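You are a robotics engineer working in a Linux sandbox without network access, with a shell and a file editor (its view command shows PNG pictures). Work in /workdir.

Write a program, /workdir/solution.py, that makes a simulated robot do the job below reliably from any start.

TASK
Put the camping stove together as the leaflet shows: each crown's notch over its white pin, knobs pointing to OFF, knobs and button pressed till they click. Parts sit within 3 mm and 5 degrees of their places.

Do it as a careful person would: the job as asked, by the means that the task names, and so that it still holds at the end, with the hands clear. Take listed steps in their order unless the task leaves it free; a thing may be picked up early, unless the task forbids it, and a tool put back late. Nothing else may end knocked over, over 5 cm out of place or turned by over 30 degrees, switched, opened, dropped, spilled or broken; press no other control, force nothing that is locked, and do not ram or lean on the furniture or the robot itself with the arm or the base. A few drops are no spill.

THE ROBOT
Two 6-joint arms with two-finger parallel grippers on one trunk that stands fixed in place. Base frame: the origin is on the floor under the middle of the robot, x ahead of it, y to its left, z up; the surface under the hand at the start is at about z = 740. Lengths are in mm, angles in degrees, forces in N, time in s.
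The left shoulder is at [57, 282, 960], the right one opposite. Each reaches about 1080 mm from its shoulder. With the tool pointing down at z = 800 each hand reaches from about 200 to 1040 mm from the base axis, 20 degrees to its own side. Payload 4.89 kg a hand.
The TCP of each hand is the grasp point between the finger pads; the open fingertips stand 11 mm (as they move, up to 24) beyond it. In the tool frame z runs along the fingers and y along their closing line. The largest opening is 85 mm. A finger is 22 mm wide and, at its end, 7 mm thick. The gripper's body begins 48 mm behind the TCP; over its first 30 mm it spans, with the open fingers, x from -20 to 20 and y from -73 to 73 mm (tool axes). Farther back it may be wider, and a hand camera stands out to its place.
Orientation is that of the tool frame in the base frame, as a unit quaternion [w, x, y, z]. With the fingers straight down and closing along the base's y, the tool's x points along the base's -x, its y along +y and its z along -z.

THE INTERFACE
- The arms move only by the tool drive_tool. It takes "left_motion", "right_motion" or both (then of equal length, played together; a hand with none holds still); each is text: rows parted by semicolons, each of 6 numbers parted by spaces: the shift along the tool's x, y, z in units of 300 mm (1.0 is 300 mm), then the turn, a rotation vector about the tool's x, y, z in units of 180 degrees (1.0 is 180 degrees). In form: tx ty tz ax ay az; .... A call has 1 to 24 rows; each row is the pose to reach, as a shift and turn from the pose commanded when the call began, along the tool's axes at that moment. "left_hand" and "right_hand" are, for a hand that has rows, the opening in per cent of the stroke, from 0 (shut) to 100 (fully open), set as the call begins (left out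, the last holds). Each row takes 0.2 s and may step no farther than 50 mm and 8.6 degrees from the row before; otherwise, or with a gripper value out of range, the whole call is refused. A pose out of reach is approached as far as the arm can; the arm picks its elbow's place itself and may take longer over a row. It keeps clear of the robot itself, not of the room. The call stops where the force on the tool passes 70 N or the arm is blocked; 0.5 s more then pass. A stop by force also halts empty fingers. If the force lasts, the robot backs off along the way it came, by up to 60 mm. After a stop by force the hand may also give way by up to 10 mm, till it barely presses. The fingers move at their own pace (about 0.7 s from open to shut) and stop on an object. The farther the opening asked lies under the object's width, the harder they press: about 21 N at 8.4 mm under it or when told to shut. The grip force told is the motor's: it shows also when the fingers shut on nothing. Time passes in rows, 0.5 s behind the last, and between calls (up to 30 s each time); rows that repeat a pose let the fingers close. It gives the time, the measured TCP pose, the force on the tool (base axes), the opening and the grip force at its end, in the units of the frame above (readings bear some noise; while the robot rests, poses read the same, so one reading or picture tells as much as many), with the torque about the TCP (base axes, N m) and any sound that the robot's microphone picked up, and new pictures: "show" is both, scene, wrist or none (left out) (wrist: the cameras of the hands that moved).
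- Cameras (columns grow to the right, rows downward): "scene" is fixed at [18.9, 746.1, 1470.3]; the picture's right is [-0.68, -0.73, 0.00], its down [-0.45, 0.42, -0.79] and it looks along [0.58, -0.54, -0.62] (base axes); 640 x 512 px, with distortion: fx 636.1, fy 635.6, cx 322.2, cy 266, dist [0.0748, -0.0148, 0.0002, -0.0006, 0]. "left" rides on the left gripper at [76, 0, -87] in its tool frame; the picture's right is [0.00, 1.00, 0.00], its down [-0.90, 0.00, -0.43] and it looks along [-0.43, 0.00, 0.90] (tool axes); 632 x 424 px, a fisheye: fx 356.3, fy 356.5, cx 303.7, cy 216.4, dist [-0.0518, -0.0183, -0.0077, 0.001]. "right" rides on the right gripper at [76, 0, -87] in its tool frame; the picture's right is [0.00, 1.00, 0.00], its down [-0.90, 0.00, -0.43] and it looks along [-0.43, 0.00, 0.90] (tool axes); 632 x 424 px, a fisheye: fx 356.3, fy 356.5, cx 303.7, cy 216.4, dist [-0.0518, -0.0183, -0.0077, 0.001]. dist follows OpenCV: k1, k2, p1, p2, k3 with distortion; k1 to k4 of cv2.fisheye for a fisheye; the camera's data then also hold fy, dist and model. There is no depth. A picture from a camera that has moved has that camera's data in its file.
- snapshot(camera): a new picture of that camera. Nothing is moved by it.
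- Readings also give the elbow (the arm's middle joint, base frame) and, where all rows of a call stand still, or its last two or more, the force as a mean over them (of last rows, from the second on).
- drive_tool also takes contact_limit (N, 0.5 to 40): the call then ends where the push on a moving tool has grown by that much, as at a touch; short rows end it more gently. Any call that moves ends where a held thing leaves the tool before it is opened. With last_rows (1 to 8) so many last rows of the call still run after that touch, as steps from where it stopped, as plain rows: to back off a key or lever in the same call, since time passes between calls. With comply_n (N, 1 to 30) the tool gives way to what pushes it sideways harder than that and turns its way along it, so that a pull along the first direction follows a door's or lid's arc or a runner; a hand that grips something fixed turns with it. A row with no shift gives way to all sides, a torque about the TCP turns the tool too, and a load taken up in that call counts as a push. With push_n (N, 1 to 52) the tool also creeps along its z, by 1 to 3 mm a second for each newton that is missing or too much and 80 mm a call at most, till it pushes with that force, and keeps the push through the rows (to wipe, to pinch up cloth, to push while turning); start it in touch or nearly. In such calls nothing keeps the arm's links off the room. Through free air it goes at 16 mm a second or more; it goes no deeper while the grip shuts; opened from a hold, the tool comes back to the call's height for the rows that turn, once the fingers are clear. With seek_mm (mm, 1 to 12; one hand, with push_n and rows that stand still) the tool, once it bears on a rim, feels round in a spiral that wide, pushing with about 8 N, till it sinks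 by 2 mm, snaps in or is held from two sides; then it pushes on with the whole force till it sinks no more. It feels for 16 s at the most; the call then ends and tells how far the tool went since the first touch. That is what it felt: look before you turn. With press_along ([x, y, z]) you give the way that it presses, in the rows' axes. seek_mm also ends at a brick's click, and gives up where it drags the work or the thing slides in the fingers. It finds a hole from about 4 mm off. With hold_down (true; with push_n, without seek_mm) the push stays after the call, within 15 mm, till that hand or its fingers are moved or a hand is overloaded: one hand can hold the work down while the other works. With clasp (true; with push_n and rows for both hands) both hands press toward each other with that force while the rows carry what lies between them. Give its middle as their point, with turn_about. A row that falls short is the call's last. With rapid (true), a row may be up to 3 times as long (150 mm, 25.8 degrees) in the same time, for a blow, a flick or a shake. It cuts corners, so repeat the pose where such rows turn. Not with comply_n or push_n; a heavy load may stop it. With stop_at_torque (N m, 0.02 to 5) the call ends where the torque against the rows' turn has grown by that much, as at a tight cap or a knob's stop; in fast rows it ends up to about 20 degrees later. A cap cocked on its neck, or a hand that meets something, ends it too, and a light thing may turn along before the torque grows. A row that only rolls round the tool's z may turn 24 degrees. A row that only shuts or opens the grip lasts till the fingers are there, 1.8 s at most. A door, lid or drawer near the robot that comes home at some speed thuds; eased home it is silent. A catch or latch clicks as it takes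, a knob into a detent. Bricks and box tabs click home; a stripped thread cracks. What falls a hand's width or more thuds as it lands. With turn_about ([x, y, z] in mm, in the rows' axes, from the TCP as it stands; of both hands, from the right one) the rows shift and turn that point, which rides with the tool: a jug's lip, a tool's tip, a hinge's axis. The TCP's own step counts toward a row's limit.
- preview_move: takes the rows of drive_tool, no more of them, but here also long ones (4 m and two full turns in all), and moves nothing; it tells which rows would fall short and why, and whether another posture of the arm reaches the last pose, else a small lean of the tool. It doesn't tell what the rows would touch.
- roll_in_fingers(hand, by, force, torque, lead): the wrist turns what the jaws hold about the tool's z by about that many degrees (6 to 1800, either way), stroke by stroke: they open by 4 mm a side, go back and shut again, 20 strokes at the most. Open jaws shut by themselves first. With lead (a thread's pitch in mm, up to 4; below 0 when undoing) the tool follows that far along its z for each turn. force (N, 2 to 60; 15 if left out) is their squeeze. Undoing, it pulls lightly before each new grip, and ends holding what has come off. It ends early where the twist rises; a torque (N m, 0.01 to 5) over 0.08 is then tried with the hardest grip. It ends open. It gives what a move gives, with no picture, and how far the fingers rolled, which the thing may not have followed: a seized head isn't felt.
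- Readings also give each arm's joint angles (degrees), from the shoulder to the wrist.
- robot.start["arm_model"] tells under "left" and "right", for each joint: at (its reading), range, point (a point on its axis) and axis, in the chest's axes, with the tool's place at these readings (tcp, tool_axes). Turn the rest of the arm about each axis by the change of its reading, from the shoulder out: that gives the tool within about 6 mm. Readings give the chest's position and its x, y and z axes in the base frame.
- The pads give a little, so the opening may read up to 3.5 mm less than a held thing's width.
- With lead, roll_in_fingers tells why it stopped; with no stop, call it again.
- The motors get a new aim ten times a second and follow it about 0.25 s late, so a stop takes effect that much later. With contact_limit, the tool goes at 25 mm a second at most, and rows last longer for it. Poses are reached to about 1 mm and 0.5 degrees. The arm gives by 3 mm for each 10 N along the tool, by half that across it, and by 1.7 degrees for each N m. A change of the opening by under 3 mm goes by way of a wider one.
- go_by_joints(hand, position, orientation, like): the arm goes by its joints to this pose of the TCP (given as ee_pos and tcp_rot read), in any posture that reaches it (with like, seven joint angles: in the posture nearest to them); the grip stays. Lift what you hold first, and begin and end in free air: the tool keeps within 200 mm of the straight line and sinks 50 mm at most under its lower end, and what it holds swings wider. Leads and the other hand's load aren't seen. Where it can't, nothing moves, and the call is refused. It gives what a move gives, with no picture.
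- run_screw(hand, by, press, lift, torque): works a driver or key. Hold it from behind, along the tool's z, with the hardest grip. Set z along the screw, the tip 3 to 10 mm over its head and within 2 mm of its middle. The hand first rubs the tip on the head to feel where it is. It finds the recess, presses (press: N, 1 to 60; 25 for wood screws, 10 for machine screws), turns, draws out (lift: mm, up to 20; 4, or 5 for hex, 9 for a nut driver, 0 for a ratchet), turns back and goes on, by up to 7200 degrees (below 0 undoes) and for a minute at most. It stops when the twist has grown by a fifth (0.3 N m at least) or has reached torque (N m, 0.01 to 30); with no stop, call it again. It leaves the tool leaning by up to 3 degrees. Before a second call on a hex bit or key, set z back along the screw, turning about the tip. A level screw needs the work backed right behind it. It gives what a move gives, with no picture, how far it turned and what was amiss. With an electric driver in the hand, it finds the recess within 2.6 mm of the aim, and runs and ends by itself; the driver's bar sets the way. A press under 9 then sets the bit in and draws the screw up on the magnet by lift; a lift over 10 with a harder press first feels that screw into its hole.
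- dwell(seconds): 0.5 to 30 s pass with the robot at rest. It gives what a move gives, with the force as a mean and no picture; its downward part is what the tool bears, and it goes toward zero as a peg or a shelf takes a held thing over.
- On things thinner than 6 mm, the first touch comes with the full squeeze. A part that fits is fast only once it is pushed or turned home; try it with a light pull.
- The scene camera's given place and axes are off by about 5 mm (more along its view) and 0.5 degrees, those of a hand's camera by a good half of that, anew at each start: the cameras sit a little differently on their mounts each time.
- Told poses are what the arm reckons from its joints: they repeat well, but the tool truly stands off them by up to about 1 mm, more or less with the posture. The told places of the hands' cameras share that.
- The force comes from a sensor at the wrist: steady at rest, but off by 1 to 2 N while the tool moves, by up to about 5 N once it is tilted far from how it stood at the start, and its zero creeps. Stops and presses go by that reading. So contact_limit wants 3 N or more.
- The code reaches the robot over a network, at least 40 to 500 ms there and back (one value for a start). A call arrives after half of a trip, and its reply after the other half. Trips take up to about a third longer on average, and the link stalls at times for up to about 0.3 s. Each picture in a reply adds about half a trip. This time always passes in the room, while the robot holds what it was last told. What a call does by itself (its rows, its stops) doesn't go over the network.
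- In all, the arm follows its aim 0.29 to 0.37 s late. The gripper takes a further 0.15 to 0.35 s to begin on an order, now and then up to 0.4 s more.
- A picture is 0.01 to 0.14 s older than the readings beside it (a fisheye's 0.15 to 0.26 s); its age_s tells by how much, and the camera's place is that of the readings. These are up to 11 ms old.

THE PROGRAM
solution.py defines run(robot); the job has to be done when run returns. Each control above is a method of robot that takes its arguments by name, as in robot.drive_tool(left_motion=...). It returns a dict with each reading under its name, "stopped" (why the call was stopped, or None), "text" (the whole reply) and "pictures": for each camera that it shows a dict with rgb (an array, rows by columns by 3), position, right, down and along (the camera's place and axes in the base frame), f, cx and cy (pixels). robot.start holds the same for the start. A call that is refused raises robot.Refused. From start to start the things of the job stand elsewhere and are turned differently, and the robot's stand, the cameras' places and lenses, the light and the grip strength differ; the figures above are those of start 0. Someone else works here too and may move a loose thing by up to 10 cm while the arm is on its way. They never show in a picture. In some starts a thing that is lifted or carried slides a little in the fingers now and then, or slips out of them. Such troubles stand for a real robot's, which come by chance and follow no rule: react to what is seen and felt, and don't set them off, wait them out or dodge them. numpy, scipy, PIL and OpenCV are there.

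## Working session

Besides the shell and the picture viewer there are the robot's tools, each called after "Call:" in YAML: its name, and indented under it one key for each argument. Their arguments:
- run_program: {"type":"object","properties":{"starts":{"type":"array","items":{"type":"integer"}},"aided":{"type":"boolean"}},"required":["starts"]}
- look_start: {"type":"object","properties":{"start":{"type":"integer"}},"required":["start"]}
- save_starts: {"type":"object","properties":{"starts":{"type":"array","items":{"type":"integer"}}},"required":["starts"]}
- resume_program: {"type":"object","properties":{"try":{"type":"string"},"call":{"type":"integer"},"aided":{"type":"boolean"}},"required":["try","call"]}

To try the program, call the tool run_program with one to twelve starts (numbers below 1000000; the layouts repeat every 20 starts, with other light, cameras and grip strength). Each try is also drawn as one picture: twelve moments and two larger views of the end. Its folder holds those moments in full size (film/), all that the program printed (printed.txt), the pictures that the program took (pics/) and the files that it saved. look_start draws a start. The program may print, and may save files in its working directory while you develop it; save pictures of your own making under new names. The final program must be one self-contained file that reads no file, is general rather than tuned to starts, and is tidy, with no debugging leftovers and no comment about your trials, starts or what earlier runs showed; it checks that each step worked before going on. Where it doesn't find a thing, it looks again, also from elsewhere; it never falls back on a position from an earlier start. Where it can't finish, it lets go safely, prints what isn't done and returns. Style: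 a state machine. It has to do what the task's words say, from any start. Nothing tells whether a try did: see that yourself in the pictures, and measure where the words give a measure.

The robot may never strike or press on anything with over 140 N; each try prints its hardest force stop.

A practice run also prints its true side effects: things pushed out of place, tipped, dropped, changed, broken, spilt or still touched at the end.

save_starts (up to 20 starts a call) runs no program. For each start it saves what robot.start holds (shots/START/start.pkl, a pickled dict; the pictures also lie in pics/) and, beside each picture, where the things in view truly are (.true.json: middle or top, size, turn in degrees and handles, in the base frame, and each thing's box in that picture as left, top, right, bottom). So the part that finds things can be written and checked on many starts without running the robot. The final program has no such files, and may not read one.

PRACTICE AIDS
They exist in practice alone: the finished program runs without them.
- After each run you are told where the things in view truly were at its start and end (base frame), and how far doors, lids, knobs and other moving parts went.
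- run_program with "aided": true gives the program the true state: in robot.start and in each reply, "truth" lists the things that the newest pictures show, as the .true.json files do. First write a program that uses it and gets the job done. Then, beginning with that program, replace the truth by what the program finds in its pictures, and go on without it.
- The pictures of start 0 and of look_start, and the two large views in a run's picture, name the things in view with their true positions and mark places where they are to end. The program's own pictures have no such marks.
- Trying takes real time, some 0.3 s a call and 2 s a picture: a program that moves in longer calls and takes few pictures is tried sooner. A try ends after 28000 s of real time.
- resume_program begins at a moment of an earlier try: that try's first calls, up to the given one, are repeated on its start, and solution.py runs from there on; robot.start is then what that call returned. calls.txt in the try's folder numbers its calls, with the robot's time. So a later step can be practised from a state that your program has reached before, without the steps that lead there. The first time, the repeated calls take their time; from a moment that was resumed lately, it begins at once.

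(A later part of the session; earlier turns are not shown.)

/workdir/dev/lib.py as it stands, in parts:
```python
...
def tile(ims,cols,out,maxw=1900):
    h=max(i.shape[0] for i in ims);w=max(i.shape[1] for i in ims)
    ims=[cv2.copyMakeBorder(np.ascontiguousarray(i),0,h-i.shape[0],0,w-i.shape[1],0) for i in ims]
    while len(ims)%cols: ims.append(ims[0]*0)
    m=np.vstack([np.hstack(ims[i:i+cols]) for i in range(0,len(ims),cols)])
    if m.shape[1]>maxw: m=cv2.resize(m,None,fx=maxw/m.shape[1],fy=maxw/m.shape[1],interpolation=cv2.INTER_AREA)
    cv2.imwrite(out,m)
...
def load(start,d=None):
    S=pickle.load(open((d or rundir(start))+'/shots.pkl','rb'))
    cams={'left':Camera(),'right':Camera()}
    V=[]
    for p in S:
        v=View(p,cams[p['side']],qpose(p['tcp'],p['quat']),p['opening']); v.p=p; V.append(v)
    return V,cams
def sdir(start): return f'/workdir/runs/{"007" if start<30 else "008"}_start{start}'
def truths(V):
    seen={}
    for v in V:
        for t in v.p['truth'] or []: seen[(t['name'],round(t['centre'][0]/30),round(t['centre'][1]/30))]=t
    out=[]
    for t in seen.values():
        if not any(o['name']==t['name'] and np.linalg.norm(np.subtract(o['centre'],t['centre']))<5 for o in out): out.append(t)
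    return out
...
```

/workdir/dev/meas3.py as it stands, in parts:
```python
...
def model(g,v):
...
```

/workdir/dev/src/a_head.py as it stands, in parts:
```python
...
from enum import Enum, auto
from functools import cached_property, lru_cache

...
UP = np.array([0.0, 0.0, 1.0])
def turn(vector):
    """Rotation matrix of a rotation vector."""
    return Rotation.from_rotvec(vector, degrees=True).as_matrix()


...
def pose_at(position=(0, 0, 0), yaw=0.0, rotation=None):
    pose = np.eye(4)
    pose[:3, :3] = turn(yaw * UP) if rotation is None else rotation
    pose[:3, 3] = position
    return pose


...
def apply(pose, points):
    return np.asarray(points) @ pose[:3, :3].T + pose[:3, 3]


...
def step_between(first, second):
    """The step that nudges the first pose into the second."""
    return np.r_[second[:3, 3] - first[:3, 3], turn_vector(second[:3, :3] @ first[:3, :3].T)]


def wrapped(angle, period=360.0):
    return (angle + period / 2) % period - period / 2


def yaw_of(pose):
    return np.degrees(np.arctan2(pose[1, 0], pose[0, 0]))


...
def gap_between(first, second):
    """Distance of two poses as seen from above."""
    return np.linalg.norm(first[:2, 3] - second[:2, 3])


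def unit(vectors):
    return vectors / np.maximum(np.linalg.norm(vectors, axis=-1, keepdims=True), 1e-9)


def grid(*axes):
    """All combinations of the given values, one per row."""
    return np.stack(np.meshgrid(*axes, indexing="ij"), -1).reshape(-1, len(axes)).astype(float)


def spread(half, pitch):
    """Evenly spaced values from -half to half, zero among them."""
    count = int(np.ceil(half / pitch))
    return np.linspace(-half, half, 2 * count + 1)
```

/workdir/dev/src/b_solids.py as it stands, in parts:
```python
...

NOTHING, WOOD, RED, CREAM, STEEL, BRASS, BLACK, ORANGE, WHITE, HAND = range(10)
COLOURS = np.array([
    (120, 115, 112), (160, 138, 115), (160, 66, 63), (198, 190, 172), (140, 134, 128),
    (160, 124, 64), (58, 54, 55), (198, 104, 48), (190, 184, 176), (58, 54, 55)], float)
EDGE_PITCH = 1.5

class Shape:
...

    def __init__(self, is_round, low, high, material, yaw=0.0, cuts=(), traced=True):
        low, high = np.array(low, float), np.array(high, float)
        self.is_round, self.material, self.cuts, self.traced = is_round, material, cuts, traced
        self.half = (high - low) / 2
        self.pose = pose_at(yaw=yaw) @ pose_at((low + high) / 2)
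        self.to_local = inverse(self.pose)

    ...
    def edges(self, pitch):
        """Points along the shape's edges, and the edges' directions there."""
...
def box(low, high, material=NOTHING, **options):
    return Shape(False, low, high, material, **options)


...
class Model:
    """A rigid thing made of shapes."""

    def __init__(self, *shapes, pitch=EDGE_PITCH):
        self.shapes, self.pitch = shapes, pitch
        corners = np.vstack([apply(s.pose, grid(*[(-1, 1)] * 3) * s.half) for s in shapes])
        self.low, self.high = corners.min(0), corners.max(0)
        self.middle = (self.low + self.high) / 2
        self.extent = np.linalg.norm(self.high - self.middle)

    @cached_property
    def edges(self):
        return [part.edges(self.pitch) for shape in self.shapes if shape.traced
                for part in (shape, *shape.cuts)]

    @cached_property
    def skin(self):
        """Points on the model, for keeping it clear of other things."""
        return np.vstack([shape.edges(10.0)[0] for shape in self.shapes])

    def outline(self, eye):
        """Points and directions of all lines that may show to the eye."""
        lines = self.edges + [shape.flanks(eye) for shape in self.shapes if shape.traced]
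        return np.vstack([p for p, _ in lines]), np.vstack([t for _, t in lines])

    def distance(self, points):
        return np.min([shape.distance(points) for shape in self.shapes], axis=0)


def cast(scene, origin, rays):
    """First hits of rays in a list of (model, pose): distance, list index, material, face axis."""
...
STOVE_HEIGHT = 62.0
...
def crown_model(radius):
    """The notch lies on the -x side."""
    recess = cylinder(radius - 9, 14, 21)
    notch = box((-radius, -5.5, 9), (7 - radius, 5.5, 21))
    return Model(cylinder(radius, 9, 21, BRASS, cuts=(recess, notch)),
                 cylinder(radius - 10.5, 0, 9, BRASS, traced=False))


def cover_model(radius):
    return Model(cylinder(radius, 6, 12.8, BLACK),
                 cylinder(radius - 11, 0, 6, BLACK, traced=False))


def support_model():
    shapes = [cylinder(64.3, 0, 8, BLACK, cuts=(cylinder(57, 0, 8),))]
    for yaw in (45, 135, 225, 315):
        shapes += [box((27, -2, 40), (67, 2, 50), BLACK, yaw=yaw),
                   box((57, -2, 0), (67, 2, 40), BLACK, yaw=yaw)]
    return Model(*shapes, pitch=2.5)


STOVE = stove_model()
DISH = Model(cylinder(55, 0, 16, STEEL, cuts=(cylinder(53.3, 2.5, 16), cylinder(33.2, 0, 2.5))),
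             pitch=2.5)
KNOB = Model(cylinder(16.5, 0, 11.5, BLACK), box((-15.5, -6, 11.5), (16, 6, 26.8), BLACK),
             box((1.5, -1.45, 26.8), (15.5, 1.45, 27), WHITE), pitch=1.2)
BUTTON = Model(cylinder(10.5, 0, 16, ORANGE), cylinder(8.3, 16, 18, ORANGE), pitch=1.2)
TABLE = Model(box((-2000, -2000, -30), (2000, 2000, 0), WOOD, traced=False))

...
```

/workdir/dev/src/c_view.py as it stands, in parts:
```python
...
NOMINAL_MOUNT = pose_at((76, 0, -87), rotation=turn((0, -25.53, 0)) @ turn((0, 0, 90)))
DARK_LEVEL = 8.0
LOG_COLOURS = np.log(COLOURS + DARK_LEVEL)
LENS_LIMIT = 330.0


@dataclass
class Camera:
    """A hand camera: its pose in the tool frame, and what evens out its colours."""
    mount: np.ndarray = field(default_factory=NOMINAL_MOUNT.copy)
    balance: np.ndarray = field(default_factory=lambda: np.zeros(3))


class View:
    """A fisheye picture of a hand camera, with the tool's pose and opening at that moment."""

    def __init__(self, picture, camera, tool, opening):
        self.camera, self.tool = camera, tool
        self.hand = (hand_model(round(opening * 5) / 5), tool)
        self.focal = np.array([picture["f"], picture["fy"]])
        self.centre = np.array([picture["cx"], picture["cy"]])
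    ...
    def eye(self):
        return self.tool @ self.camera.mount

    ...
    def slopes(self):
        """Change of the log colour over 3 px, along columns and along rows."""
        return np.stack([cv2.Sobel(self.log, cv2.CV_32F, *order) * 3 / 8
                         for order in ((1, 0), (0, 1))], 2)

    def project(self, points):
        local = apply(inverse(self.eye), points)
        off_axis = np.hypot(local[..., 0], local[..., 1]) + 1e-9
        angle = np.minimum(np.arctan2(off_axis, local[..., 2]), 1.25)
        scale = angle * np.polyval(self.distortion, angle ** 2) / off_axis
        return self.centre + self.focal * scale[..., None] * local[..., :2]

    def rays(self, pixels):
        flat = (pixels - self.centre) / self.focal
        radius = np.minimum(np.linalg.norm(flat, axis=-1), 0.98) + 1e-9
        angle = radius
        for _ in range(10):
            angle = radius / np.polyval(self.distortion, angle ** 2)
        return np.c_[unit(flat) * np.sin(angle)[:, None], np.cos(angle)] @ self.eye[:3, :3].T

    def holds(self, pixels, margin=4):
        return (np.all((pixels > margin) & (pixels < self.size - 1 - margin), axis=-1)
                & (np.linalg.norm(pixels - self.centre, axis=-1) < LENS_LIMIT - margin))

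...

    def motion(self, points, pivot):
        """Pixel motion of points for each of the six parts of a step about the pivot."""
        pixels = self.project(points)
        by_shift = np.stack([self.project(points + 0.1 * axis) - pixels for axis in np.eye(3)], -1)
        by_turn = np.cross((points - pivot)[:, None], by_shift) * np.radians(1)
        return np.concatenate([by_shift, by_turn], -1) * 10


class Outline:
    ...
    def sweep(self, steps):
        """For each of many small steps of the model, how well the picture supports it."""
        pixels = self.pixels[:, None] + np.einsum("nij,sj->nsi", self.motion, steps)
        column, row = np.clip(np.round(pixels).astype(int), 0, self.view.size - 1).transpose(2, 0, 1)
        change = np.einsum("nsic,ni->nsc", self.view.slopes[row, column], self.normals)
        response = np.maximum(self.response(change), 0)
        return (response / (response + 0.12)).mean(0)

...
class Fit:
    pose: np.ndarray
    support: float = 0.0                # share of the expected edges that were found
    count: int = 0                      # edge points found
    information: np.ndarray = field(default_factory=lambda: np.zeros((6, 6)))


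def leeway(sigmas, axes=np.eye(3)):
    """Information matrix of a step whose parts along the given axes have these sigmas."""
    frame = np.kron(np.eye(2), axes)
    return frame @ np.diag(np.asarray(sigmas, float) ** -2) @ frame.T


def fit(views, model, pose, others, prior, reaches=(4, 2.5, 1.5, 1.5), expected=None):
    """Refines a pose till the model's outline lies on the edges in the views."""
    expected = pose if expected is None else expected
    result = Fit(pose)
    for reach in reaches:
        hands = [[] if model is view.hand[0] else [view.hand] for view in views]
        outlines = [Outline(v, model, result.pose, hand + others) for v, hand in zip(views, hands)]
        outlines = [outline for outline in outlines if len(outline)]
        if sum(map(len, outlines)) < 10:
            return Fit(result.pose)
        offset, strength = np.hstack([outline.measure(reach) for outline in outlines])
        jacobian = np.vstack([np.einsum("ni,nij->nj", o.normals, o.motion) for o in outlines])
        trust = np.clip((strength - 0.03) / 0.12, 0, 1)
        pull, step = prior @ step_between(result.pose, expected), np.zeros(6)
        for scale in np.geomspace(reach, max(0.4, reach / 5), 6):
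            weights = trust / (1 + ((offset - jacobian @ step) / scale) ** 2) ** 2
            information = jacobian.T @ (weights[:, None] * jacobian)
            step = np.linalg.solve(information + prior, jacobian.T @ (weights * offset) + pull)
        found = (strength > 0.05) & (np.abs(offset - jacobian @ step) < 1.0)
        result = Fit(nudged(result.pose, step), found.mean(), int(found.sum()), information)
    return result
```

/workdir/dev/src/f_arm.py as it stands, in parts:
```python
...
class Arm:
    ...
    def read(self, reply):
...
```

View /workdir/dev/m.png

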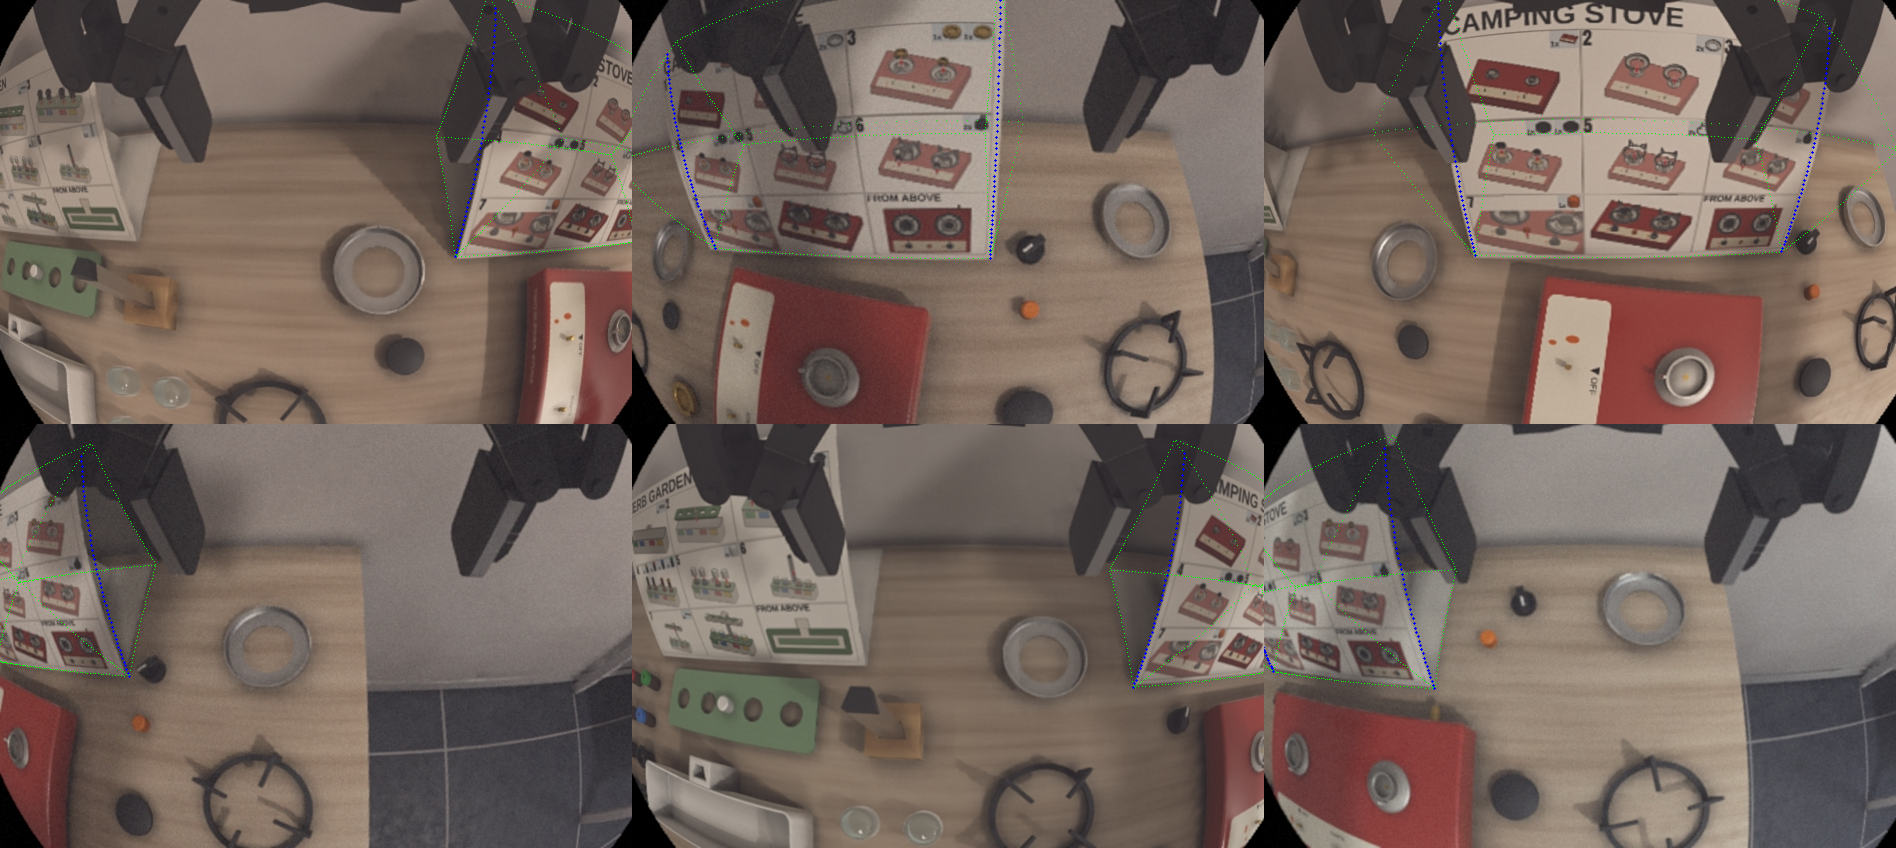

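```bash
cd /workdir/dev; python - <<'E'
import re
s=open('src/b_solids.py').read()
a=s.index('NOTHING, WOOD'); b=s.index('EDGE_PITCH = 1.5')
s=s[:a]+'NOTHING, WOOD, RED, CREAM, STEEL, BRASS, BLACK, ORANGE, WHITE, HAND = range(10)\n'+s[b:]
s=s.replace('''    def __init__(self, is_round, low, high, material, yaw=0.0, cuts=(), traced=True):''','''    def __init__(self, is_round, low, high, material, yaw=0.0, lean=0.0, cuts=(), traced=True):''')
s=s.replace('''self.pose = pose_at(yaw=yaw) @ pose_at((low + high) / 2)''','''self.pose = pose_at(rotation=turn(yaw * UP) @ turn((0, lean, 0))) @ pose_at((low + high) / 2)''')
s=s.replace('''TABLE = Model(''','''LEAFLET = Model(box((0, -210, 0), (193, 210, 3), WHITE), box((0, -210, 0), (3, 210, 314), WHITE, lean=32.5))
TABLE = Model(''')
open('src/b_solids.py','w').write(s)

s=open('src/c_view.py').read()
a=s.index('DARK_LEVEL = 8.0'); b=s.index('LENS_LIMIT')
s=s[:a]+'''DARK_LEVEL = 8.0
'''+s[b:]
s=s.replace('''LENS_LIMIT = 330.0
''','''LENS_LIMIT = 330.0

# A tone is a log colour told as (shade, red over green, green over blue), less that of the wood.
TO_TONE = np.array([[1 / 3, 1 / 3, 1 / 3], [1, -1, 0], [0, 1, -1]], np.float32)
TONES, TONE_SPREADS = np.array([
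    [(-0.20, 0.00, 0.00), (0.60, 0.300, 0.300)],    # anything else
    [(-0.05, 0.00, 0.00), (0.28, 0.022, 0.025)],    # wood
    [(-0.40, 0.48, -0.09), (0.30, 0.150, 0.040)],   # red
    [(0.28, -0.08, -0.04), (0.20, 0.025, 0.025)],   # cream
    [(-0.12, -0.07, -0.09), (0.24, 0.025, 0.030)],  # steel
    [(-0.25, 0.07, 0.23), (0.30, 0.040, 0.070)],    # brass
    [(-0.70, -0.07, -0.16), (0.20, 0.030, 0.045)],  # black
    [(-0.20, 0.34, 0.25), (0.30, 0.080, 0.100)],    # orange
    [(0.25, -0.07, -0.07), (0.22, 0.025, 0.030)],   # white
], np.float32).transpose(1, 0, 2)
LOG_COLOURS = np.vstack([TONES, TONES[BLACK]]) @ np.linalg.inv(TO_TONE).T
''')
s=s.replace('''    """A hand camera: its pose in the tool frame, and what evens out its colours."""
    mount: np.ndarray = field(default_factory=NOMINAL_MOUNT.copy)
    balance: np.ndarray = field(default_factory=lambda: np.zeros(3))''','''    """A hand camera: its pose in the tool frame, and the tone in which it shows the table's wood."""
    mount: np.ndarray = field(default_factory=NOMINAL_MOUNT.copy)
    wood: np.ndarray = field(default_factory=lambda: np.zeros(3, np.float32))''')
s=s.replace('''    def project(self, points):''','''    @cached_property
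    def likeness(self):
        """For each pixel and material, from 0 to 1, how well the one's tone speaks for the other."""
        tones = self.log @ TO_TONE.T - self.camera.wood
        density = np.stack([np.exp(-0.5 * (((tones - tone) / sigma) ** 2).sum(-1)) / sigma.prod()
                            for tone, sigma in zip(TONES, TONE_SPREADS)], -1) + 1e-9
        density[..., NOTHING] *= 5
        density[..., STEEL] = np.maximum(density[..., STEEL], 0.5 * density[..., WHITE])
        return density / density.max(-1, keepdims=True)

    def project(self, points):''')
s=s.replace('''    def motion(self, points, pivot):''','''    def lookup(self, image, pixels):
        """Values of an image at the nearest whole pixels."""
        pixels = np.clip(np.round(pixels).astype(int), 0, self.size - 1)
        return image[pixels[..., 1], pixels[..., 0]]

    def depths(self, scene):
        """An image of the distance to the hand and the scene, their borders a little widened."""
        columns, rows = (np.arange(2, size, 4) for size in self.size)
        depth = cast([self.hand, *scene], self.eye[:3, 3], self.rays(grid(columns, rows)))[0]
        depth = np.minimum(depth, 1e4).reshape(len(columns), len(rows)).T.astype(np.float32)
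        return cv2.erode(cv2.resize(depth, self.size, interpolation=cv2.INTER_NEAREST), np.ones((5, 5)))

    def motion(self, points, pivot):''')
s=s.replace('''        column, row = np.clip(np.round(pixels).astype(int), 0, self.view.size - 1).transpose(2, 0, 1)
        change = np.einsum("nsic,ni->nsc", self.view.slopes[row, column], self.normals)
''','''        change = np.einsum("nsic,ni->nsc", self.view.lookup(self.view.slopes, pixels), self.normals)
''')
open('src/c_view.py','w').write(s)
E
cat > src/d_search.py <<'E'
# --------------------------------------------------------------------------
# Searching the pictures
# --------------------------------------------------------------------------

TABLE_Z = 740.0
WORK_AREA = ((220.0, -620.0), (1160.0, 900.0))


@dataclass(frozen=True)
class Patch:
    """A level patch of a thing where a material should show (weight > 0) or not (weight < 0)."""
    material: int
    weight: float
    height: float
    covers: Callable


def ring(inner, outer, at=(0, 0)):
    return lambda x, y: np.abs(np.hypot(x - at[0], y - at[1]) - (inner + outer) / 2) <= (outer - inner) / 2


def strip(x_range, y_range):
    """Covers both signs of y."""
    return lambda x, y: (x >= x_range[0]) & (x <= x_range[1]) & (abs(y) >= y_range[0]) & (abs(y) <= y_range[1])


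STOVE_PATTERN = (
    Patch(CREAM, 0.5, 0, strip((-114, -52), (0, 168))),
    Patch(RED, 0.3, 0, strip((-48, 122), (0, 186))),
    Patch(RED, 0.2, 0, strip((-120, -48), (172, 186))),
    Patch(CREAM, -0.3, 0, strip((-135, -118), (0, 180))))
LEAFLET_PATTERN = (
    Patch(WOOD, -0.6, 0, strip((4, 190), (0, 206))),
    Patch(WOOD, 0.3, 0, strip((0, 100), (214, 240))),
    Patch(WOOD, 0.2, 0, strip((-20, -4), (0, 210))),
    Patch(WHITE, 0.5, 40, strip((10, 60), (0, 206))))


def balance_colours(camera, views):
    """Takes the commonest tone on the table for that of its wood."""
    points = np.c_[grid(np.arange(300, 1000, 5), np.arange(-350, 600, 5)), np.full(140 * 190, TABLE_Z)]
    tones = []
    for view in views:
        pixels = view.project(points)
        clear = view.holds(pixels, 20) & (view.lookup(view.depths([]), pixels) > 300)
        tones.append(view.lookup(view.log, pixels[clear]) @ TO_TONE.T)
    tones = np.vstack(tones)
    bins = np.linspace(-0.3, 0.5, 161)
    counts = cv2.GaussianBlur(np.histogram2d(tones[:, 1], tones[:, 2], bins)[0], (0, 0), 3)
    commonest = bins[list(np.unravel_index(counts.argmax(), counts.shape))]
    camera.wood = np.median(tones[np.linalg.norm(tones[:, 1:] - commonest, axis=1) < 0.04], axis=0)


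class Mosaic:
    """Views laid over each other on level planes, as seen from above."""

    def __init__(self, views, area, pitch, screens):
        self.views, self.pitch = views, pitch
        self.axes = [np.arange(low, high, pitch) for low, high in zip(*area)]
        self.cells = grid(*self.axes)
        self.shape = tuple(map(len, self.axes))
        self.depths = [view.depths(screens) for view in views]

    def sights(self, height, material):
        """For each view, the cells' likeness to a material and the weight of that sight."""
        points = np.c_[self.cells, np.full(len(self.cells), height)]
        for view, depths in zip(self.views, self.depths):
            pixels, offsets = view.project(points), view.eye[:3, 3] - points
            distance = np.linalg.norm(offsets, axis=1)
            seen = view.holds(pixels, 8) & (view.lookup(depths, pixels) > distance - 12)
            weight = seen * (np.maximum(offsets[:, 2], 0) / distance) ** 4 * (400 / distance) ** 2
            yield (view.lookup(view.likeness[..., material], pixels).reshape(self.shape),
                   weight.astype(np.float32).reshape(self.shape))

    def layer(self, height, material):
        """The cells' mean likeness to a material, and whether they were seen."""
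        total, weights = np.sum([(likeness * weight, weight)
                                 for likeness, weight in self.sights(height, material)], axis=0)
        return total / (weights + 1e-9), (weights > 0.003).astype(np.float32)

    def matches(self, pattern, level, radius, yaws=(0,), least=0.3, count=1):
        """The best separate places of a pattern on a level, as (score, pose)."""
        offsets = self.pitch * np.arange(-int(radius / self.pitch), int(radius / self.pitch) + 1)
        layers = {key: self.layer(level + key[0], key[1]) for key in {(p.height, p.material) for p in pattern}}
        scores = np.zeros((len(yaws), *self.shape), np.float32)
        for (index, yaw), patch in itertools.product(enumerate(yaws), pattern):
            x, y = (grid(offsets, offsets) @ turn(yaw * UP)[:2, :2]).T
            kernel = patch.covers(x, y).reshape(len(offsets), -1).astype(np.float32)
            likeness, seen = layers[patch.height, patch.material]
            total, share = (cv2.filter2D(image, -1, kernel / kernel.sum(), borderType=cv2.BORDER_CONSTANT)
                            for image in (likeness * seen, seen))
            scores[index] += patch.weight * total / np.maximum(share, 0.5 if patch.weight > 0 else 0.1)
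        best, best_yaw = scores.max(0).ravel(), np.asarray(yaws)[scores.argmax(0).ravel()]
        found = []
        while len(found) < count and best.max() >= least:
            cell = best.argmax()
            found.append((best[cell], pose_at((*self.cells[cell], level), best_yaw[cell])))
            best[np.linalg.norm(self.cells - self.cells[cell], axis=1) < radius] = -1
        return found
E
sed -i 's/^from functools import cached_property, lru_cache/from functools import cached_property, lru_cache\nfrom typing import Callable/' src/a_head.py
cat > t3.py <<'E'
from lib import *
ims=[]
PAL=np.array([(90,60,90),(120,160,190),(0,0,200),(200,255,255),(200,120,60),(0,200,220),(0,0,0),(0,120,255),(255,255,255)],np.uint8)
for s in map(int,sys.argv[1:]):
    V,c=load(s,sdir(s)); t=time.time()
    for k in c: balance_colours(c[k],[v for v in V if v.p['side']==k])
    t1=time.time()
    for v in V[4:8:3]: ims+=[PAL[v.likeness.argmax(-1)][::-1,::-1]]
    M=Mosaic(V,WORK_AREA,2.5,[])
    L=np.stack([M.layer(750,m)[0] for m in range(9)],-1)
    ims.append(cv2.resize(np.clip(L@PAL.astype(float)/L.sum(-1,keepdims=True).clip(1e-3),0,255).astype(np.uint8)[::-1,::-1],(632,391)))
    print(s,c['left'].wood,c['right'].wood,t1-t,time.time()-t1)
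tile(ims,3,'m.png')
E
python t3.py 22 34 23
```

```text
22 [5.09 0.13 0.13] [4.95 0.11 0.14] 0.26586413383483887 3.8132917881011963
34 [4.8  0.17 0.15] [4.86 0.15 0.13] 0.22230744361877441 3.6488118171691895
23 [4.73 0.14 0.13] [4.89 0.1  0.11] 0.22501826286315918 3.681424617767334
```

View /workdir/dev/m.png

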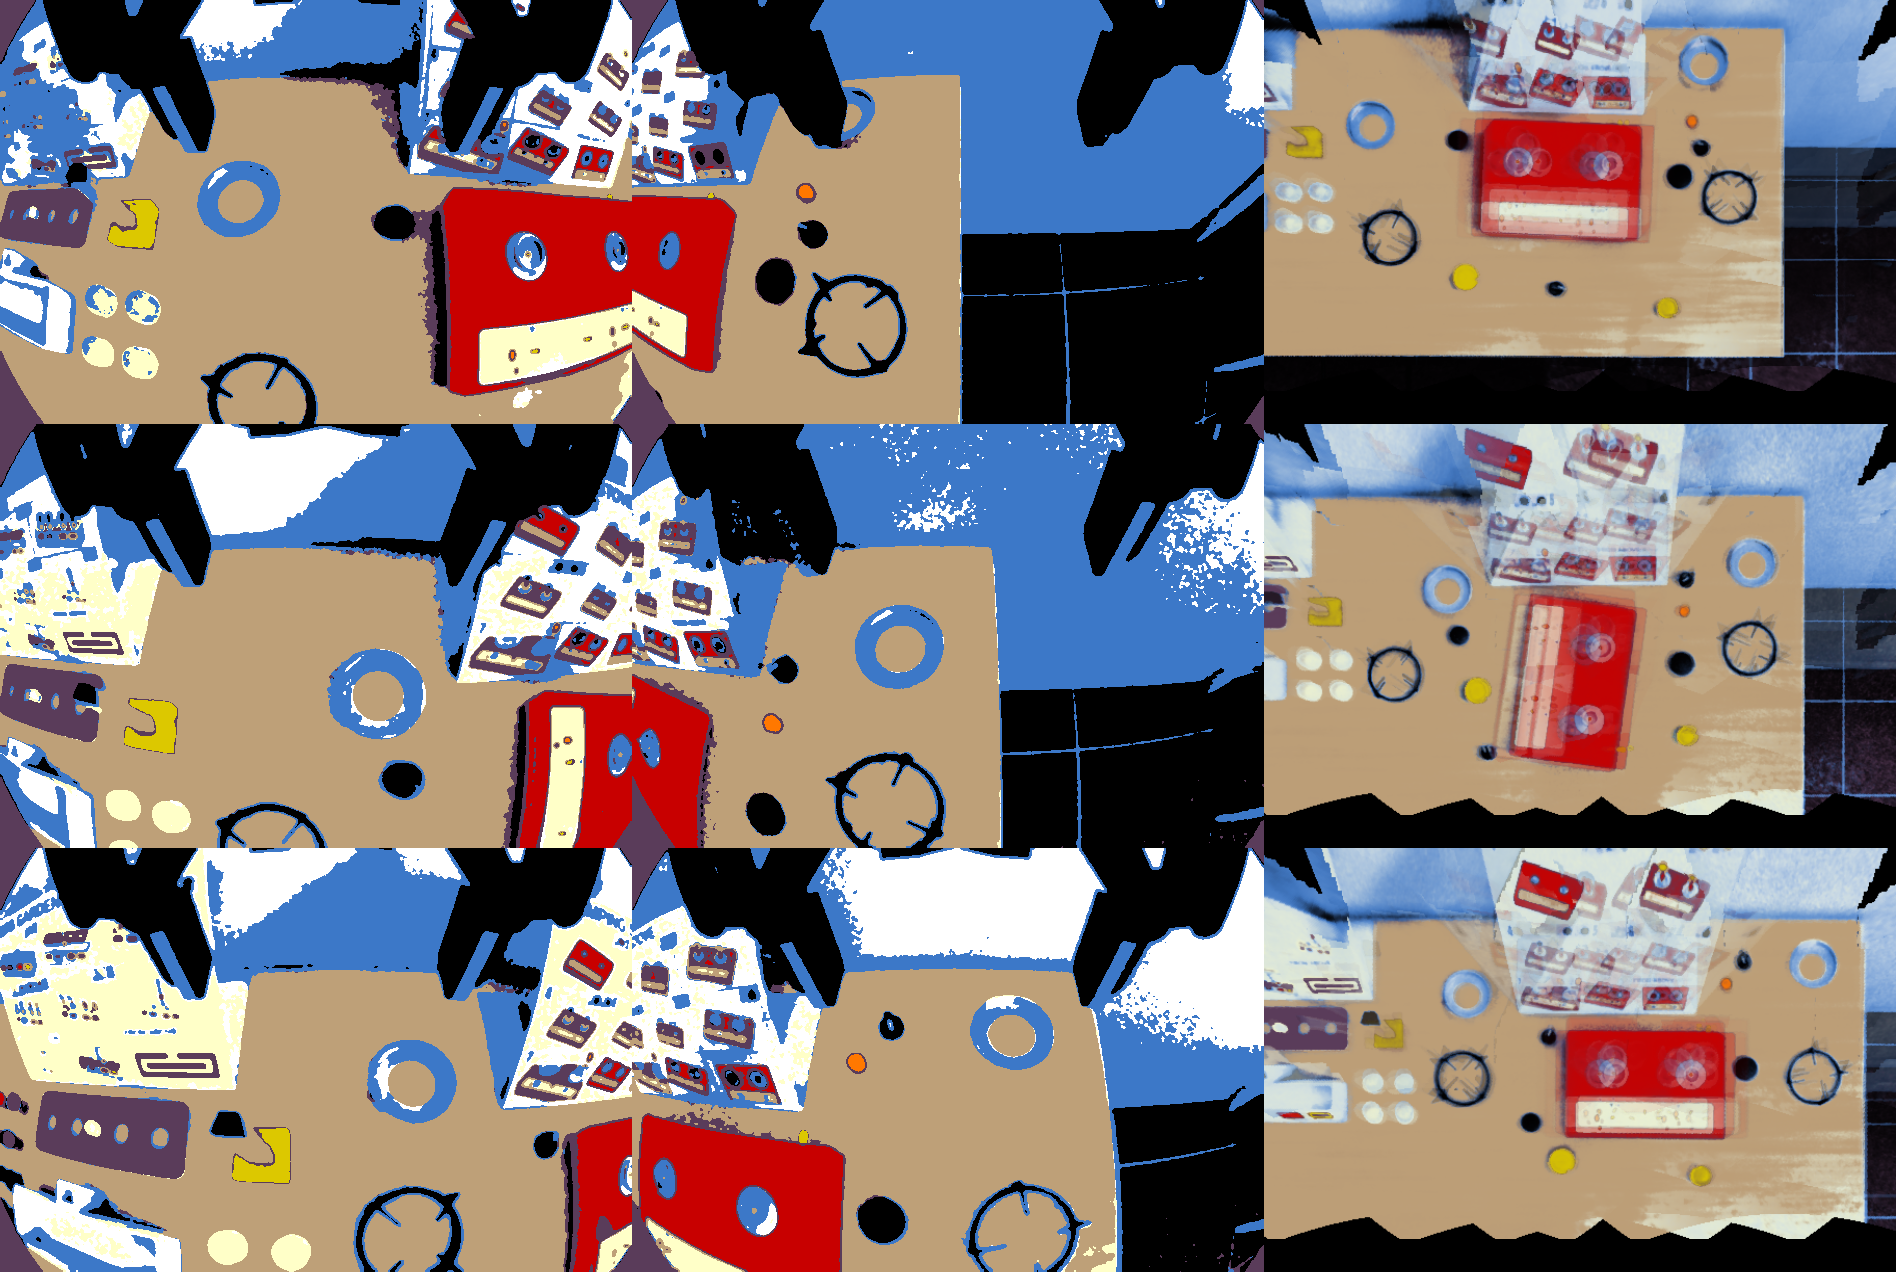

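```bash
cd /workdir/dev; python - <<'E'
s=open('src/d_search.py').read()
a=s.index('class Mosaic:')
s=s[:a]+'''class Mosaic:
    """Views laid over each other on level planes, as seen from above."""

    def __init__(self, views, area, pitch, screens):
        self.views, self.pitch = views, pitch
        axes = [np.arange(low, high, pitch) for low, high in zip(*area)]
        self.cells, self.shape = grid(*axes), tuple(map(len, axes))
        self.depths = [view.depths(screens) for view in views]

    def sights(self, height):
        """For each view, the cells' likeness to the materials and the weight of that sight."""
        points = np.c_[self.cells, np.full(len(self.cells), height)]
        for view, depths in zip(self.views, self.depths):
            pixels, offsets = view.project(points), view.eye[:3, 3] - points
            distance = np.linalg.norm(offsets, axis=1)
            seen = view.holds(pixels, 8) & (view.lookup(depths, pixels) > distance - 12)
            weight = seen * (np.maximum(offsets[:, 2], 0) / distance) ** 4 * (400 / distance) ** 2
            yield view.lookup(view.likeness, pixels), weight.astype(np.float32)[:, None]

    def layer(self, height):
        """The cells' mean likeness to the materials, and whether they were seen."""
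        total, weights = 0, 1e-9
        for likeness, weight in self.sights(height):
            total, weights = total + likeness * weight, weights + weight
        seen = (weights > 0.003).astype(np.float32)
        return (seen * total / weights).reshape(*self.shape, -1), seen.reshape(self.shape)

    def matches(self, pattern, level, radius, yaws=(0,), least=0.3, count=1):
        """The best separate places of a pattern on a level."""
        offsets = self.pitch * np.arange(-int(radius / self.pitch), int(radius / self.pitch) + 1)
        layers = {height: self.layer(level + height) for height in {patch.height for patch in pattern}}
        scores = np.zeros((len(yaws), *self.shape), np.float32)
        for (index, yaw), patch in itertools.product(enumerate(yaws), pattern):
            x, y = (grid(offsets, offsets) @ turn(yaw * UP)[:2, :2]).T
            kernel = patch.covers(x, y).reshape(len(offsets), -1).astype(np.float32)
            likeness, seen = layers[patch.height]
            total, share = (cv2.filter2D(image, -1, kernel / kernel.sum(), borderType=cv2.BORDER_CONSTANT)
                            for image in (likeness[..., patch.material], seen))
            scores[index] += patch.weight * total / np.maximum(share, 0.5 if patch.weight > 0 else 0.1)
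        best, best_yaw = scores.max(0).ravel(), np.asarray(yaws)[scores.argmax(0).ravel()]
        found = []
        while len(found) < count and best.max() >= least:
            cell = best.argmax()
            found.append(Match(best[cell], pose_at((*self.cells[cell], level), best_yaw[cell])))
            best[np.linalg.norm(self.cells - self.cells[cell], axis=1) < radius] = -1
        return found


def around(pose, reach):
    return pose[:2, 3] - reach, pose[:2, 3] + reach


def best_views(views, pose, screens, count=3):
    """The views that show a place largest, most from above and least hidden."""
    points = apply(pose, grid((-15, 0, 15), (-15, 0, 15), (12,)))
    worth = []
    for view in views:
        offsets = points - view.eye[:3, 3]
        distance = np.linalg.norm(offsets, axis=1)
        depth = cast([view.hand, *screens], view.eye[:3, 3], unit(offsets))[0]
        seen = view.holds(view.project(points), 15) & (depth > distance - 12)
        worth.append(seen.mean() ** 2 * np.mean(offsets[:, 2] ** 2 / distance ** 4))
    return [views[i] for i in np.argsort(worth)[::-1][:count] if worth[i] > 0.2 * max(worth)]


def agreement(views, model, poses, others):
    """For each pose, how well the colours in the views agree with the model's (0 to 1)."""
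    totals, counts = np.zeros(len(poses)), np.zeros(len(poses))
    main = model.shapes[0].material
    for view in views:
        outline = view.project(np.vstack([apply(pose, model.skin) for pose in poses]))
        low, high = outline.min(0) - 2, outline.max(0) + 2
        pitch = max(1, int(np.sqrt(np.prod(high - low) / 2500)))
        pixels = grid(*[np.arange(int(a), b, pitch) for a, b in zip(low, high)])
        pixels = pixels[view.holds(pixels)]
        eye, rays, likeness = view.eye[:3, 3], view.rays(pixels), view.lookup(view.likeness, pixels)
        depth, _, behind, _ = cast([view.hand, *others], eye, rays)
        telling = (behind != HAND) & (behind != main)
        for index, pose in enumerate(poses):
            own_depth, _, material, _ = cast([(model, pose)], eye, rays)
            shown = own_depth < depth
            agrees = np.where(shown & (material == main), likeness[:, main], 1 - likeness[:, main])
            totals[index] += agrees[shown | telling].sum()
            counts[index] += (shown | telling).sum()
    return totals / np.maximum(counts, 1)


def find_stove(views, area):
    """The stove's pose, or None."""
    level = TABLE_Z + STOVE_HEIGHT
    for rough in Mosaic(views, area, 6.0, []).matches(STOVE_PATTERN, level, 235, np.arange(0, 360, 6), 0.5):
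        finer = Mosaic(views, around(rough.pose, 260), 2.5, [])
        for match in finer.matches(STOVE_PATTERN, level, 235, yaw_of(rough.pose) + spread(5, 1), 0.5):
            views = best_views(views, match.pose, [], 5)
            found = fit(views, STOVE, match.pose, [], leeway((10, 10, 2, 0.1, 0.1, 2)), 5.0)
            return found.pose if found.support > 0.3 else None
    return None


def find_leaflets(views, stove):
    mosaic = Mosaic(views, WORK_AREA, 5.0, [(STOVE, stove)])
    return mosaic.matches(LEAFLET_PATTERN, TABLE_Z, 320, spread(45, 3), 0.1, 3)


def examine(views, kind, pose, others):
    """Fits a part that stands about at this pose, turned in any way."""
    views = best_views(views, pose, others)
    found = fit(views, kind.model, pose, others, leeway((8, 8, 1, 0.2, 0.2, 0.01)), 4.0)
    if kind.period and found.count:
        poses = [found.pose @ pose_at(yaw=yaw) for yaw in np.arange(0, kind.period, kind.period / 45)]
        pose = poses[agreement(views, kind.model, poses, others).argmax()]
        found = fit(views, kind.model, pose, others, leeway((4, 4, 1, 0.2, 0.2, 8)), 2.0)
    found.colour = agreement(views, kind.model, [found.pose], others)[0] if found.count else 0.0
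    return found
'''
s=s.replace('''def ring(inner''','''@dataclass
class Match:
    score: float
    pose: np.ndarray


def ring(inner''')
open('src/d_search.py','w').write(s)
s=open('src/c_view.py').read()
s=s.replace('''def fit(views, model, pose, others, prior, reaches=(4, 2.5, 1.5, 1.5), expected=None):
    """Refines a pose till the model's outline lies on the edges in the views."""
    expected = pose if expected is None else expected
    result = Fit(pose)
    for reach in reaches:
''','''def fit(views, model, pose, others, prior, doubt, expected=None):
    """Refines a pose that may be off by doubt (mm) till the model's outline lies on the edges."""
    expected = pose if expected is None else expected
    result = Fit(pose)
    scale = max([view.focal[0] / np.linalg.norm(view.eye[:3, 3] - pose[:3, 3]) for view in views] + [0])
    for reach in [*np.geomspace(np.clip(doubt * scale, 2, 12), 1.5, 3), 1.5]:
''')
s=s.replace("for scale in np.geomspace(reach, max(0.4, reach / 5), 6):","for width in np.geomspace(reach, max(0.4, reach / 5), 6):").replace("jacobian @ step) / scale)","jacobian @ step) / width)")
s=s.replace('''np.zeros((6, 6)))

''','''np.zeros((6, 6)))
    colour: float = 0.0                 # agreement of the colours

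''')
open('src/c_view.py','w').write(s)
E
cat > src/e_parts.py <<'E'
# --------------------------------------------------------------------------
# The parts
# --------------------------------------------------------------------------

@dataclass(frozen=True, eq=False)
class Kind:
    name: str
    model: Model
    radius: float
    period: float           # turn after which it looks the same; 0 for a round part
    pattern: tuple


def disc_pattern(material, radius, height):
    return (Patch(material, 1, height, ring(0, radius - 2)),
            Patch(material, -1, height, ring(radius + 4, radius + 9)))


def crown_kind(name, radius):
    return Kind(name, crown_model(radius), radius, 360, disc_pattern(BRASS, radius, 16))


def cover_kind(name, radius):
    return Kind(name, cover_model(radius), radius, 0, disc_pattern(BLACK, radius, 10))


DRIP_DISH = Kind("drip dish", DISH, 55, 0, (
    Patch(STEEL, 1, 8, ring(37, 52)), Patch(STEEL, -0.5, 8, ring(0, 27)), Patch(STEEL, -0.5, 8, ring(60, 66))))
LARGE_CROWN, SMALL_CROWN = crown_kind("large crown", 28.5), crown_kind("small crown", 22.5)
LARGE_COVER, SMALL_COVER = cover_kind("large cover", 29), cover_kind("small cover", 23)
PAN_SUPPORT = Kind("pan support", support_model(), 67, 90, (
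    Patch(BLACK, 1.3, 5, ring(58, 63.5)), Patch(BLACK, -0.65, 5, ring(40, 51)), Patch(BLACK, -0.65, 5, ring(70, 76))))
STOVE_KNOB = Kind("knob", KNOB, 16.5, 360, disc_pattern(BLACK, 16.5, 11))
IGNITER = Kind("igniter button", BUTTON, 10.5, 0, disc_pattern(ORANGE, 10.5, 11))
KINDS = (DRIP_DISH, LARGE_CROWN, SMALL_CROWN, LARGE_COVER, SMALL_COVER, PAN_SUPPORT, STOVE_KNOB, IGNITER)
E
cat >> lib.py <<'E'
NAMES={'drip dish':'drip dish','pan support':'pan support','large burner crown':'large crown','small burner crown':'small crown','large burner cover':'large cover','small burner cover':'small cover','stove knob':'knob','igniter button':'igniter button'}
def true_pose(t):
    if t['name']=='camping stove': return pose_at((*t['centre'][:2],802),t['yaw']+90)@pose_at((-10,0,0))
    if t['name']=='stove leaflet': return pose_at((*t['centre'][:2],740),t['yaw']+90)@pose_at((-96.5,0,0))
    return pose_at((*t['centre'][:2],t['foot_top_z'][0]),t['yaw']+90)
def err(P,Q,period=360):
    d=step_between(Q,P); return '(%.1f %.1f %.1f y%.0f)'%(*d[:3],wrapped(yaw_of(P)-yaw_of(Q),period) if period else 0)
E
cat > t4.py <<'E'
from lib import *
for s in map(int,sys.argv[1:]):
    V,c=load(s,sdir(s)); t0=time.time(); T=truths(V)
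    for k in c: balance_colours(c[k],[v for v in V if v.p['side']==k])
    st=find_stove(V,WORK_AREA); t1=time.time()
    tp=lambda n:[true_pose(t) for t in T if NAMES.get(t['name'],t['name'])==n]
    L=find_leaflets(V,st); t2=time.time()
    print(s,'stove',err(st,tp('camping stove')[0]),'leaf',['%.2f'%m.score+err(m.pose,tp('stove leaflet')[0]) for m in L])
    scr=[(STOVE,st),(LEAFLET,min((m.pose for m in L),key=lambda p:gap_between(p,st)))]
    M=Mosaic(V,WORK_AREA,2.5,scr); out=[]
    for k in KINDS:
        got=0
        for m in M.matches(k.pattern,740,k.radius+10,count=5):
            f=examine(V,k,m.pose,scr+[(TABLE,pose_at((0,0,740)))])
            q=min(tp(k.name),key=lambda p:gap_between(p,f.pose)); ok=gap_between(q,f.pose)<8; got+=ok
            out.append((s,k.name,ok,m.score,f.support,f.colour,f.count,gap_between(q,f.pose),wrapped(yaw_of(q)-yaw_of(f.pose),k.period) if k.period else 0,f.pose[0,3],f.pose[1,3]))
        if got<len(tp(k.name)): print('MISSED',k.name)
    pickle.dump(out,open(f'/tmp/t4_{s}.pkl','wb'))
print('times',t1-t0,t2-t1,time.time()-t2)
E
cat > t4r.py <<'E'
from lib import *
R=[r for f in sorted(glob.glob('/tmp/t4_*.pkl')) for r in pickle.load(open(f,'rb'))]
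for k in KINDS:
    a=np.array([r[3:9] for r in R if r[1]==k.name and r[2]])
    print(k.name,len(a),'true min',a[:,:4].min(0),'med',np.median(a[:,:4],0),'gap max %.1f'%a[:,4].max(),'yaw',np.sort(np.abs(a[:,5]))[-4:])
    b=sorted([r for r in R if r[1]==k.name and not r[2]],key=lambda r:-r[4]*r[5])[:3]
    for r in b: print('     false',r[0],np.array(r[3:7]),np.round(r[9:]))
E
export OMP_NUM_THREADS=1; (python t4.py $(seq 20 29) > /tmp/a.txt 2>&1 & python t4.py $(seq 30 39) > /tmp/b.txt 2>&1; wait); cat /tmp/a.txt /tmp/b.txt; python t4r.py
```

```text
20 stove (2.7 1.0 0.2 y-0) leaf ['0.69(219.5 -550.0 0.0 y15)', '0.68(14.5 865.0 0.0 y-3)', '0.67(229.5 -60.0 0.0 y-27)']
MISSED knob
21 stove (-0.6 6.6 3.2 y-0) leaf ['0.65(6.5 847.7 0.0 y-4)', '0.65(221.5 -562.3 0.0 y14)', '0.62(226.5 42.7 0.0 y32)']
22 stove (3.5 -0.6 0.3 y-0) leaf ['0.69(216.4 -13.4 0.0 y-22)', '0.61(46.4 -753.4 0.0 y-1)', '0.58(216.4 -338.4 0.0 y2)']
23 stove (-1.0 -0.2 -1.0 y-1) leaf ['0.77(316.5 -622.0 0.0 y42)', '0.74(321.5 -227.0 0.0 y-45)', '0.72(-268.5 823.0 0.0 y6)']
24 stove (-0.0 -1.5 -2.6 y-0) leaf ['0.73(32.5 895.3 0.0 y-2)', '0.66(247.5 25.3 0.0 y34)', '0.61(242.5 -529.7 0.0 y16)']
25 stove (-0.5 -3.3 -1.6 y-0) leaf ['0.69(225.5 -11.0 0.0 y-24)', '0.63(220.5 -771.0 0.0 y24)', '0.57(220.5 -331.0 0.0 y-3)']
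26 stove (2.1 1.9 -4.0 y0) leaf ['0.63(-30.5 745.0 0.0 y42)', '0.62(219.5 -25.0 0.0 y-27)', '0.58(289.5 -550.0 0.0 y45)']
27 stove (-1.1 -1.1 -2.5 y-1) leaf ['0.74(289.5 385.0 0.0 y45)', '0.72(289.5 -590.0 0.0 y45)', '0.67(289.5 -180.0 0.0 y-45)']
28 stove (-3.5 -3.9 2.1 y-0) leaf ['0.71(295.5 416.0 0.0 y45)', '0.66(295.5 -554.0 0.0 y45)', '0.65(-19.5 761.0 0.0 y39)']
29 stove (-2.5 -2.7 6.7 y0) leaf ['0.64(-16.5 -682.7 0.0 y-29)', '0.56(63.5 -17.7 0.0 y-2)', '0.53(-31.5 807.3 0.0 y25)']
times 2.9623444080352783 1.0575358867645264 12.55402421951294
30 stove (1.7 -1.8 -4.4 y-0) leaf ['0.62(39.5 -709.7 0.0 y-11)', '0.60(49.5 0.3 0.0 y-2)', '0.45(-65.5 775.3 0.0 y40)']
31 stove (-1.7 -7.2 -2.9 y-1) leaf ['0.71(237.4 -42.6 0.0 y-32)', '0.63(47.4 -727.6 0.0 y-5)', '0.53(-47.6 782.4 0.0 y34)']
MISSED drip dish
MISSED small crown
MISSED large cover
MISSED pan support
MISSED knob
MISSED igniter button
32 stove (-1.7 -2.8 -0.8 y0) leaf ['0.72(282.5 -604.0 0.0 y42)', '0.63(207.5 -19.0 0.0 y-27)', '0.56(257.5 581.0 0.0 y-39)']
33 stove (-2.4 -1.5 2.1 y-0) leaf ['0.74(238.5 -474.0 0.0 y30)', '0.69(48.5 881.0 0.0 y-3)', '0.69(298.5 -159.0 0.0 y-45)']
MISSED knob
34 stove (-3.4 3.9 3.2 y-1) leaf ['0.73(308.5 378.0 0.0 y45)', '0.68(308.5 -582.0 0.0 y45)', '0.67(308.5 -162.0 0.0 y-45)']
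MISSED large cover
35 stove (3.0 -3.6 -0.4 y0) leaf ['0.76(266.5 -571.3 0.0 y38)', '0.74(281.5 -251.3 0.0 y-46)', '0.69(-3.5 888.7 0.0 y2)']
36 stove (0.7 1.2 -5.0 y-0) leaf ['0.76(289.4 640.4 0.0 y-47)', '0.72(294.4 320.4 0.0 y43)', '0.65(299.4 -544.6 0.0 y43)']
37 stove (-0.0 0.9 1.7 y0) leaf ['0.71(225.4 -22.6 0.0 y-26)', '0.67(65.4 -722.6 0.0 y-5)', '0.58(225.4 -342.6 0.0 y1)']
38 stove (-1.6 1.5 3.6 y0) leaf ['0.77(280.5 -608.7 0.0 y40)', '0.76(300.5 -283.7 0.0 y-44)', '0.70(10.5 831.3 0.0 y4)']
39 stove (3.0 1.3 5.9 y0) leaf ['0.72(230.5 -16.0 0.0 y-27)', '0.62(50.5 -761.0 0.0 y-3)', '0.54(215.5 -341.0 0.0 y0)']
times 2.8744735717773438 1.081390142440796 10.675050258636475
drip dish 39 true min [  0.64   0.37   0.59 268.  ] med [  0.84   0.6    0.89 759.  ] gap max 7.1 yaw [0. 0. 0. 0.]
     false 31 [   0.85    0.72    0.89 1104.  ] [ 802. -273.]
     false 25 [ 0.43  0.35  0.46 39.  ] [1116.  807.]
     false 27 [  0.39   0.22   0.63 171.  ] [547. 891.]
large crown 20 true min [  0.8    0.54   0.89 476.  ] med [  0.91   0.68   0.93 632.  ] gap max 5.7 yaw [2.37 2.68 2.69 3.77]
     false 38 [  0.87   0.32   0.82 273.  ] [ 544. -196.]
     false 35 [  0.85   0.31   0.81 286.  ] [ 426. -148.]
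     false 21 [  0.74   0.32   0.76 287.  ] [466. -56.]
small crown 19 true min [  0.8   0.4   0.8 289. ] med [  0.9    0.68   0.92 477.  ] gap max 7.7 yaw [  7.14   7.62 149.72 150.08]
     false 31 [  0.83   0.8    0.92 606.  ] [ 793. -167.]
     false 37 [  0.53   0.43   0.79 307.  ] [463. 378.]
     false 23 [  0.53   0.39   0.76 266.  ] [398. 185.]
large cover 18 true min [  0.74   0.65   0.88 248.  ] med [  0.96   0.93   0.93 353.5 ] gap max 7.4 yaw [0. 0. 0. 0.]
     false 31 [  0.93   0.98   0.95 375.  ] [ 704. -149.]
     false 26 [ 0.77  0.54  0.87 38.  ] [ 220. -171.]
     false 27 [ 0.66  0.48  0.82 38.  ] [ 237. -425.]
small cover 20 true min [  0.6    0.68   0.78 208.  ] med [  0.9    0.94   0.91 293.5 ] gap max 5.1 yaw [0. 0. 0. 0.]
     false 39 [  0.7    0.53   0.79 113.  ] [1018. -134.]
     false 31 [  0.78   0.5    0.81 138.  ] [ 931. -167.]
     false 30 [ 0.73  0.52  0.78 97.  ] [988. 879.]
pan support 39 true min [  1.01   0.48   0.82 647.  ] med [  1.14   0.72   0.93 838.  ] gap max 7.2 yaw [0.6  0.62 0.71 0.89]
     false 31 [  1.14   0.78   0.93 968.  ] [ 611. -317.]
     false 26 [ 0.41  0.2   0.69 38.  ] [1119.  834.]
     false 29 [  0.39   0.18   0.76 217.  ] [973. 510.]
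knob 37 true min [  0.58   0.51   0.79 255.  ] med [  0.79   0.73   0.88 352.  ] gap max 7.8 yaw [4.51 4.84 5.31 5.83]
     false 33 [ 0.72  0.76  0.8  35.  ] [1048.  729.]
     false 38 [ 0.68  0.56  0.78 35.  ] [ 234. -205.]
     false 37 [ 0.56  0.5   0.84 64.  ] [655. 311.]
igniter button 19 true min [ 0.79  0.48  0.8  99.  ] med [  0.92   0.86   0.91 162.  ] gap max 7.1 yaw [0. 0. 0. 0.]
     false 31 [  0.89   0.81   0.92 134.  ] [ 543. -117.]
     false 37 [ 0.5   0.38  0.64 75.  ] [964. 192.]
     false 25 [ 0.43  0.4   0.6  62.  ] [975. 257.]
```

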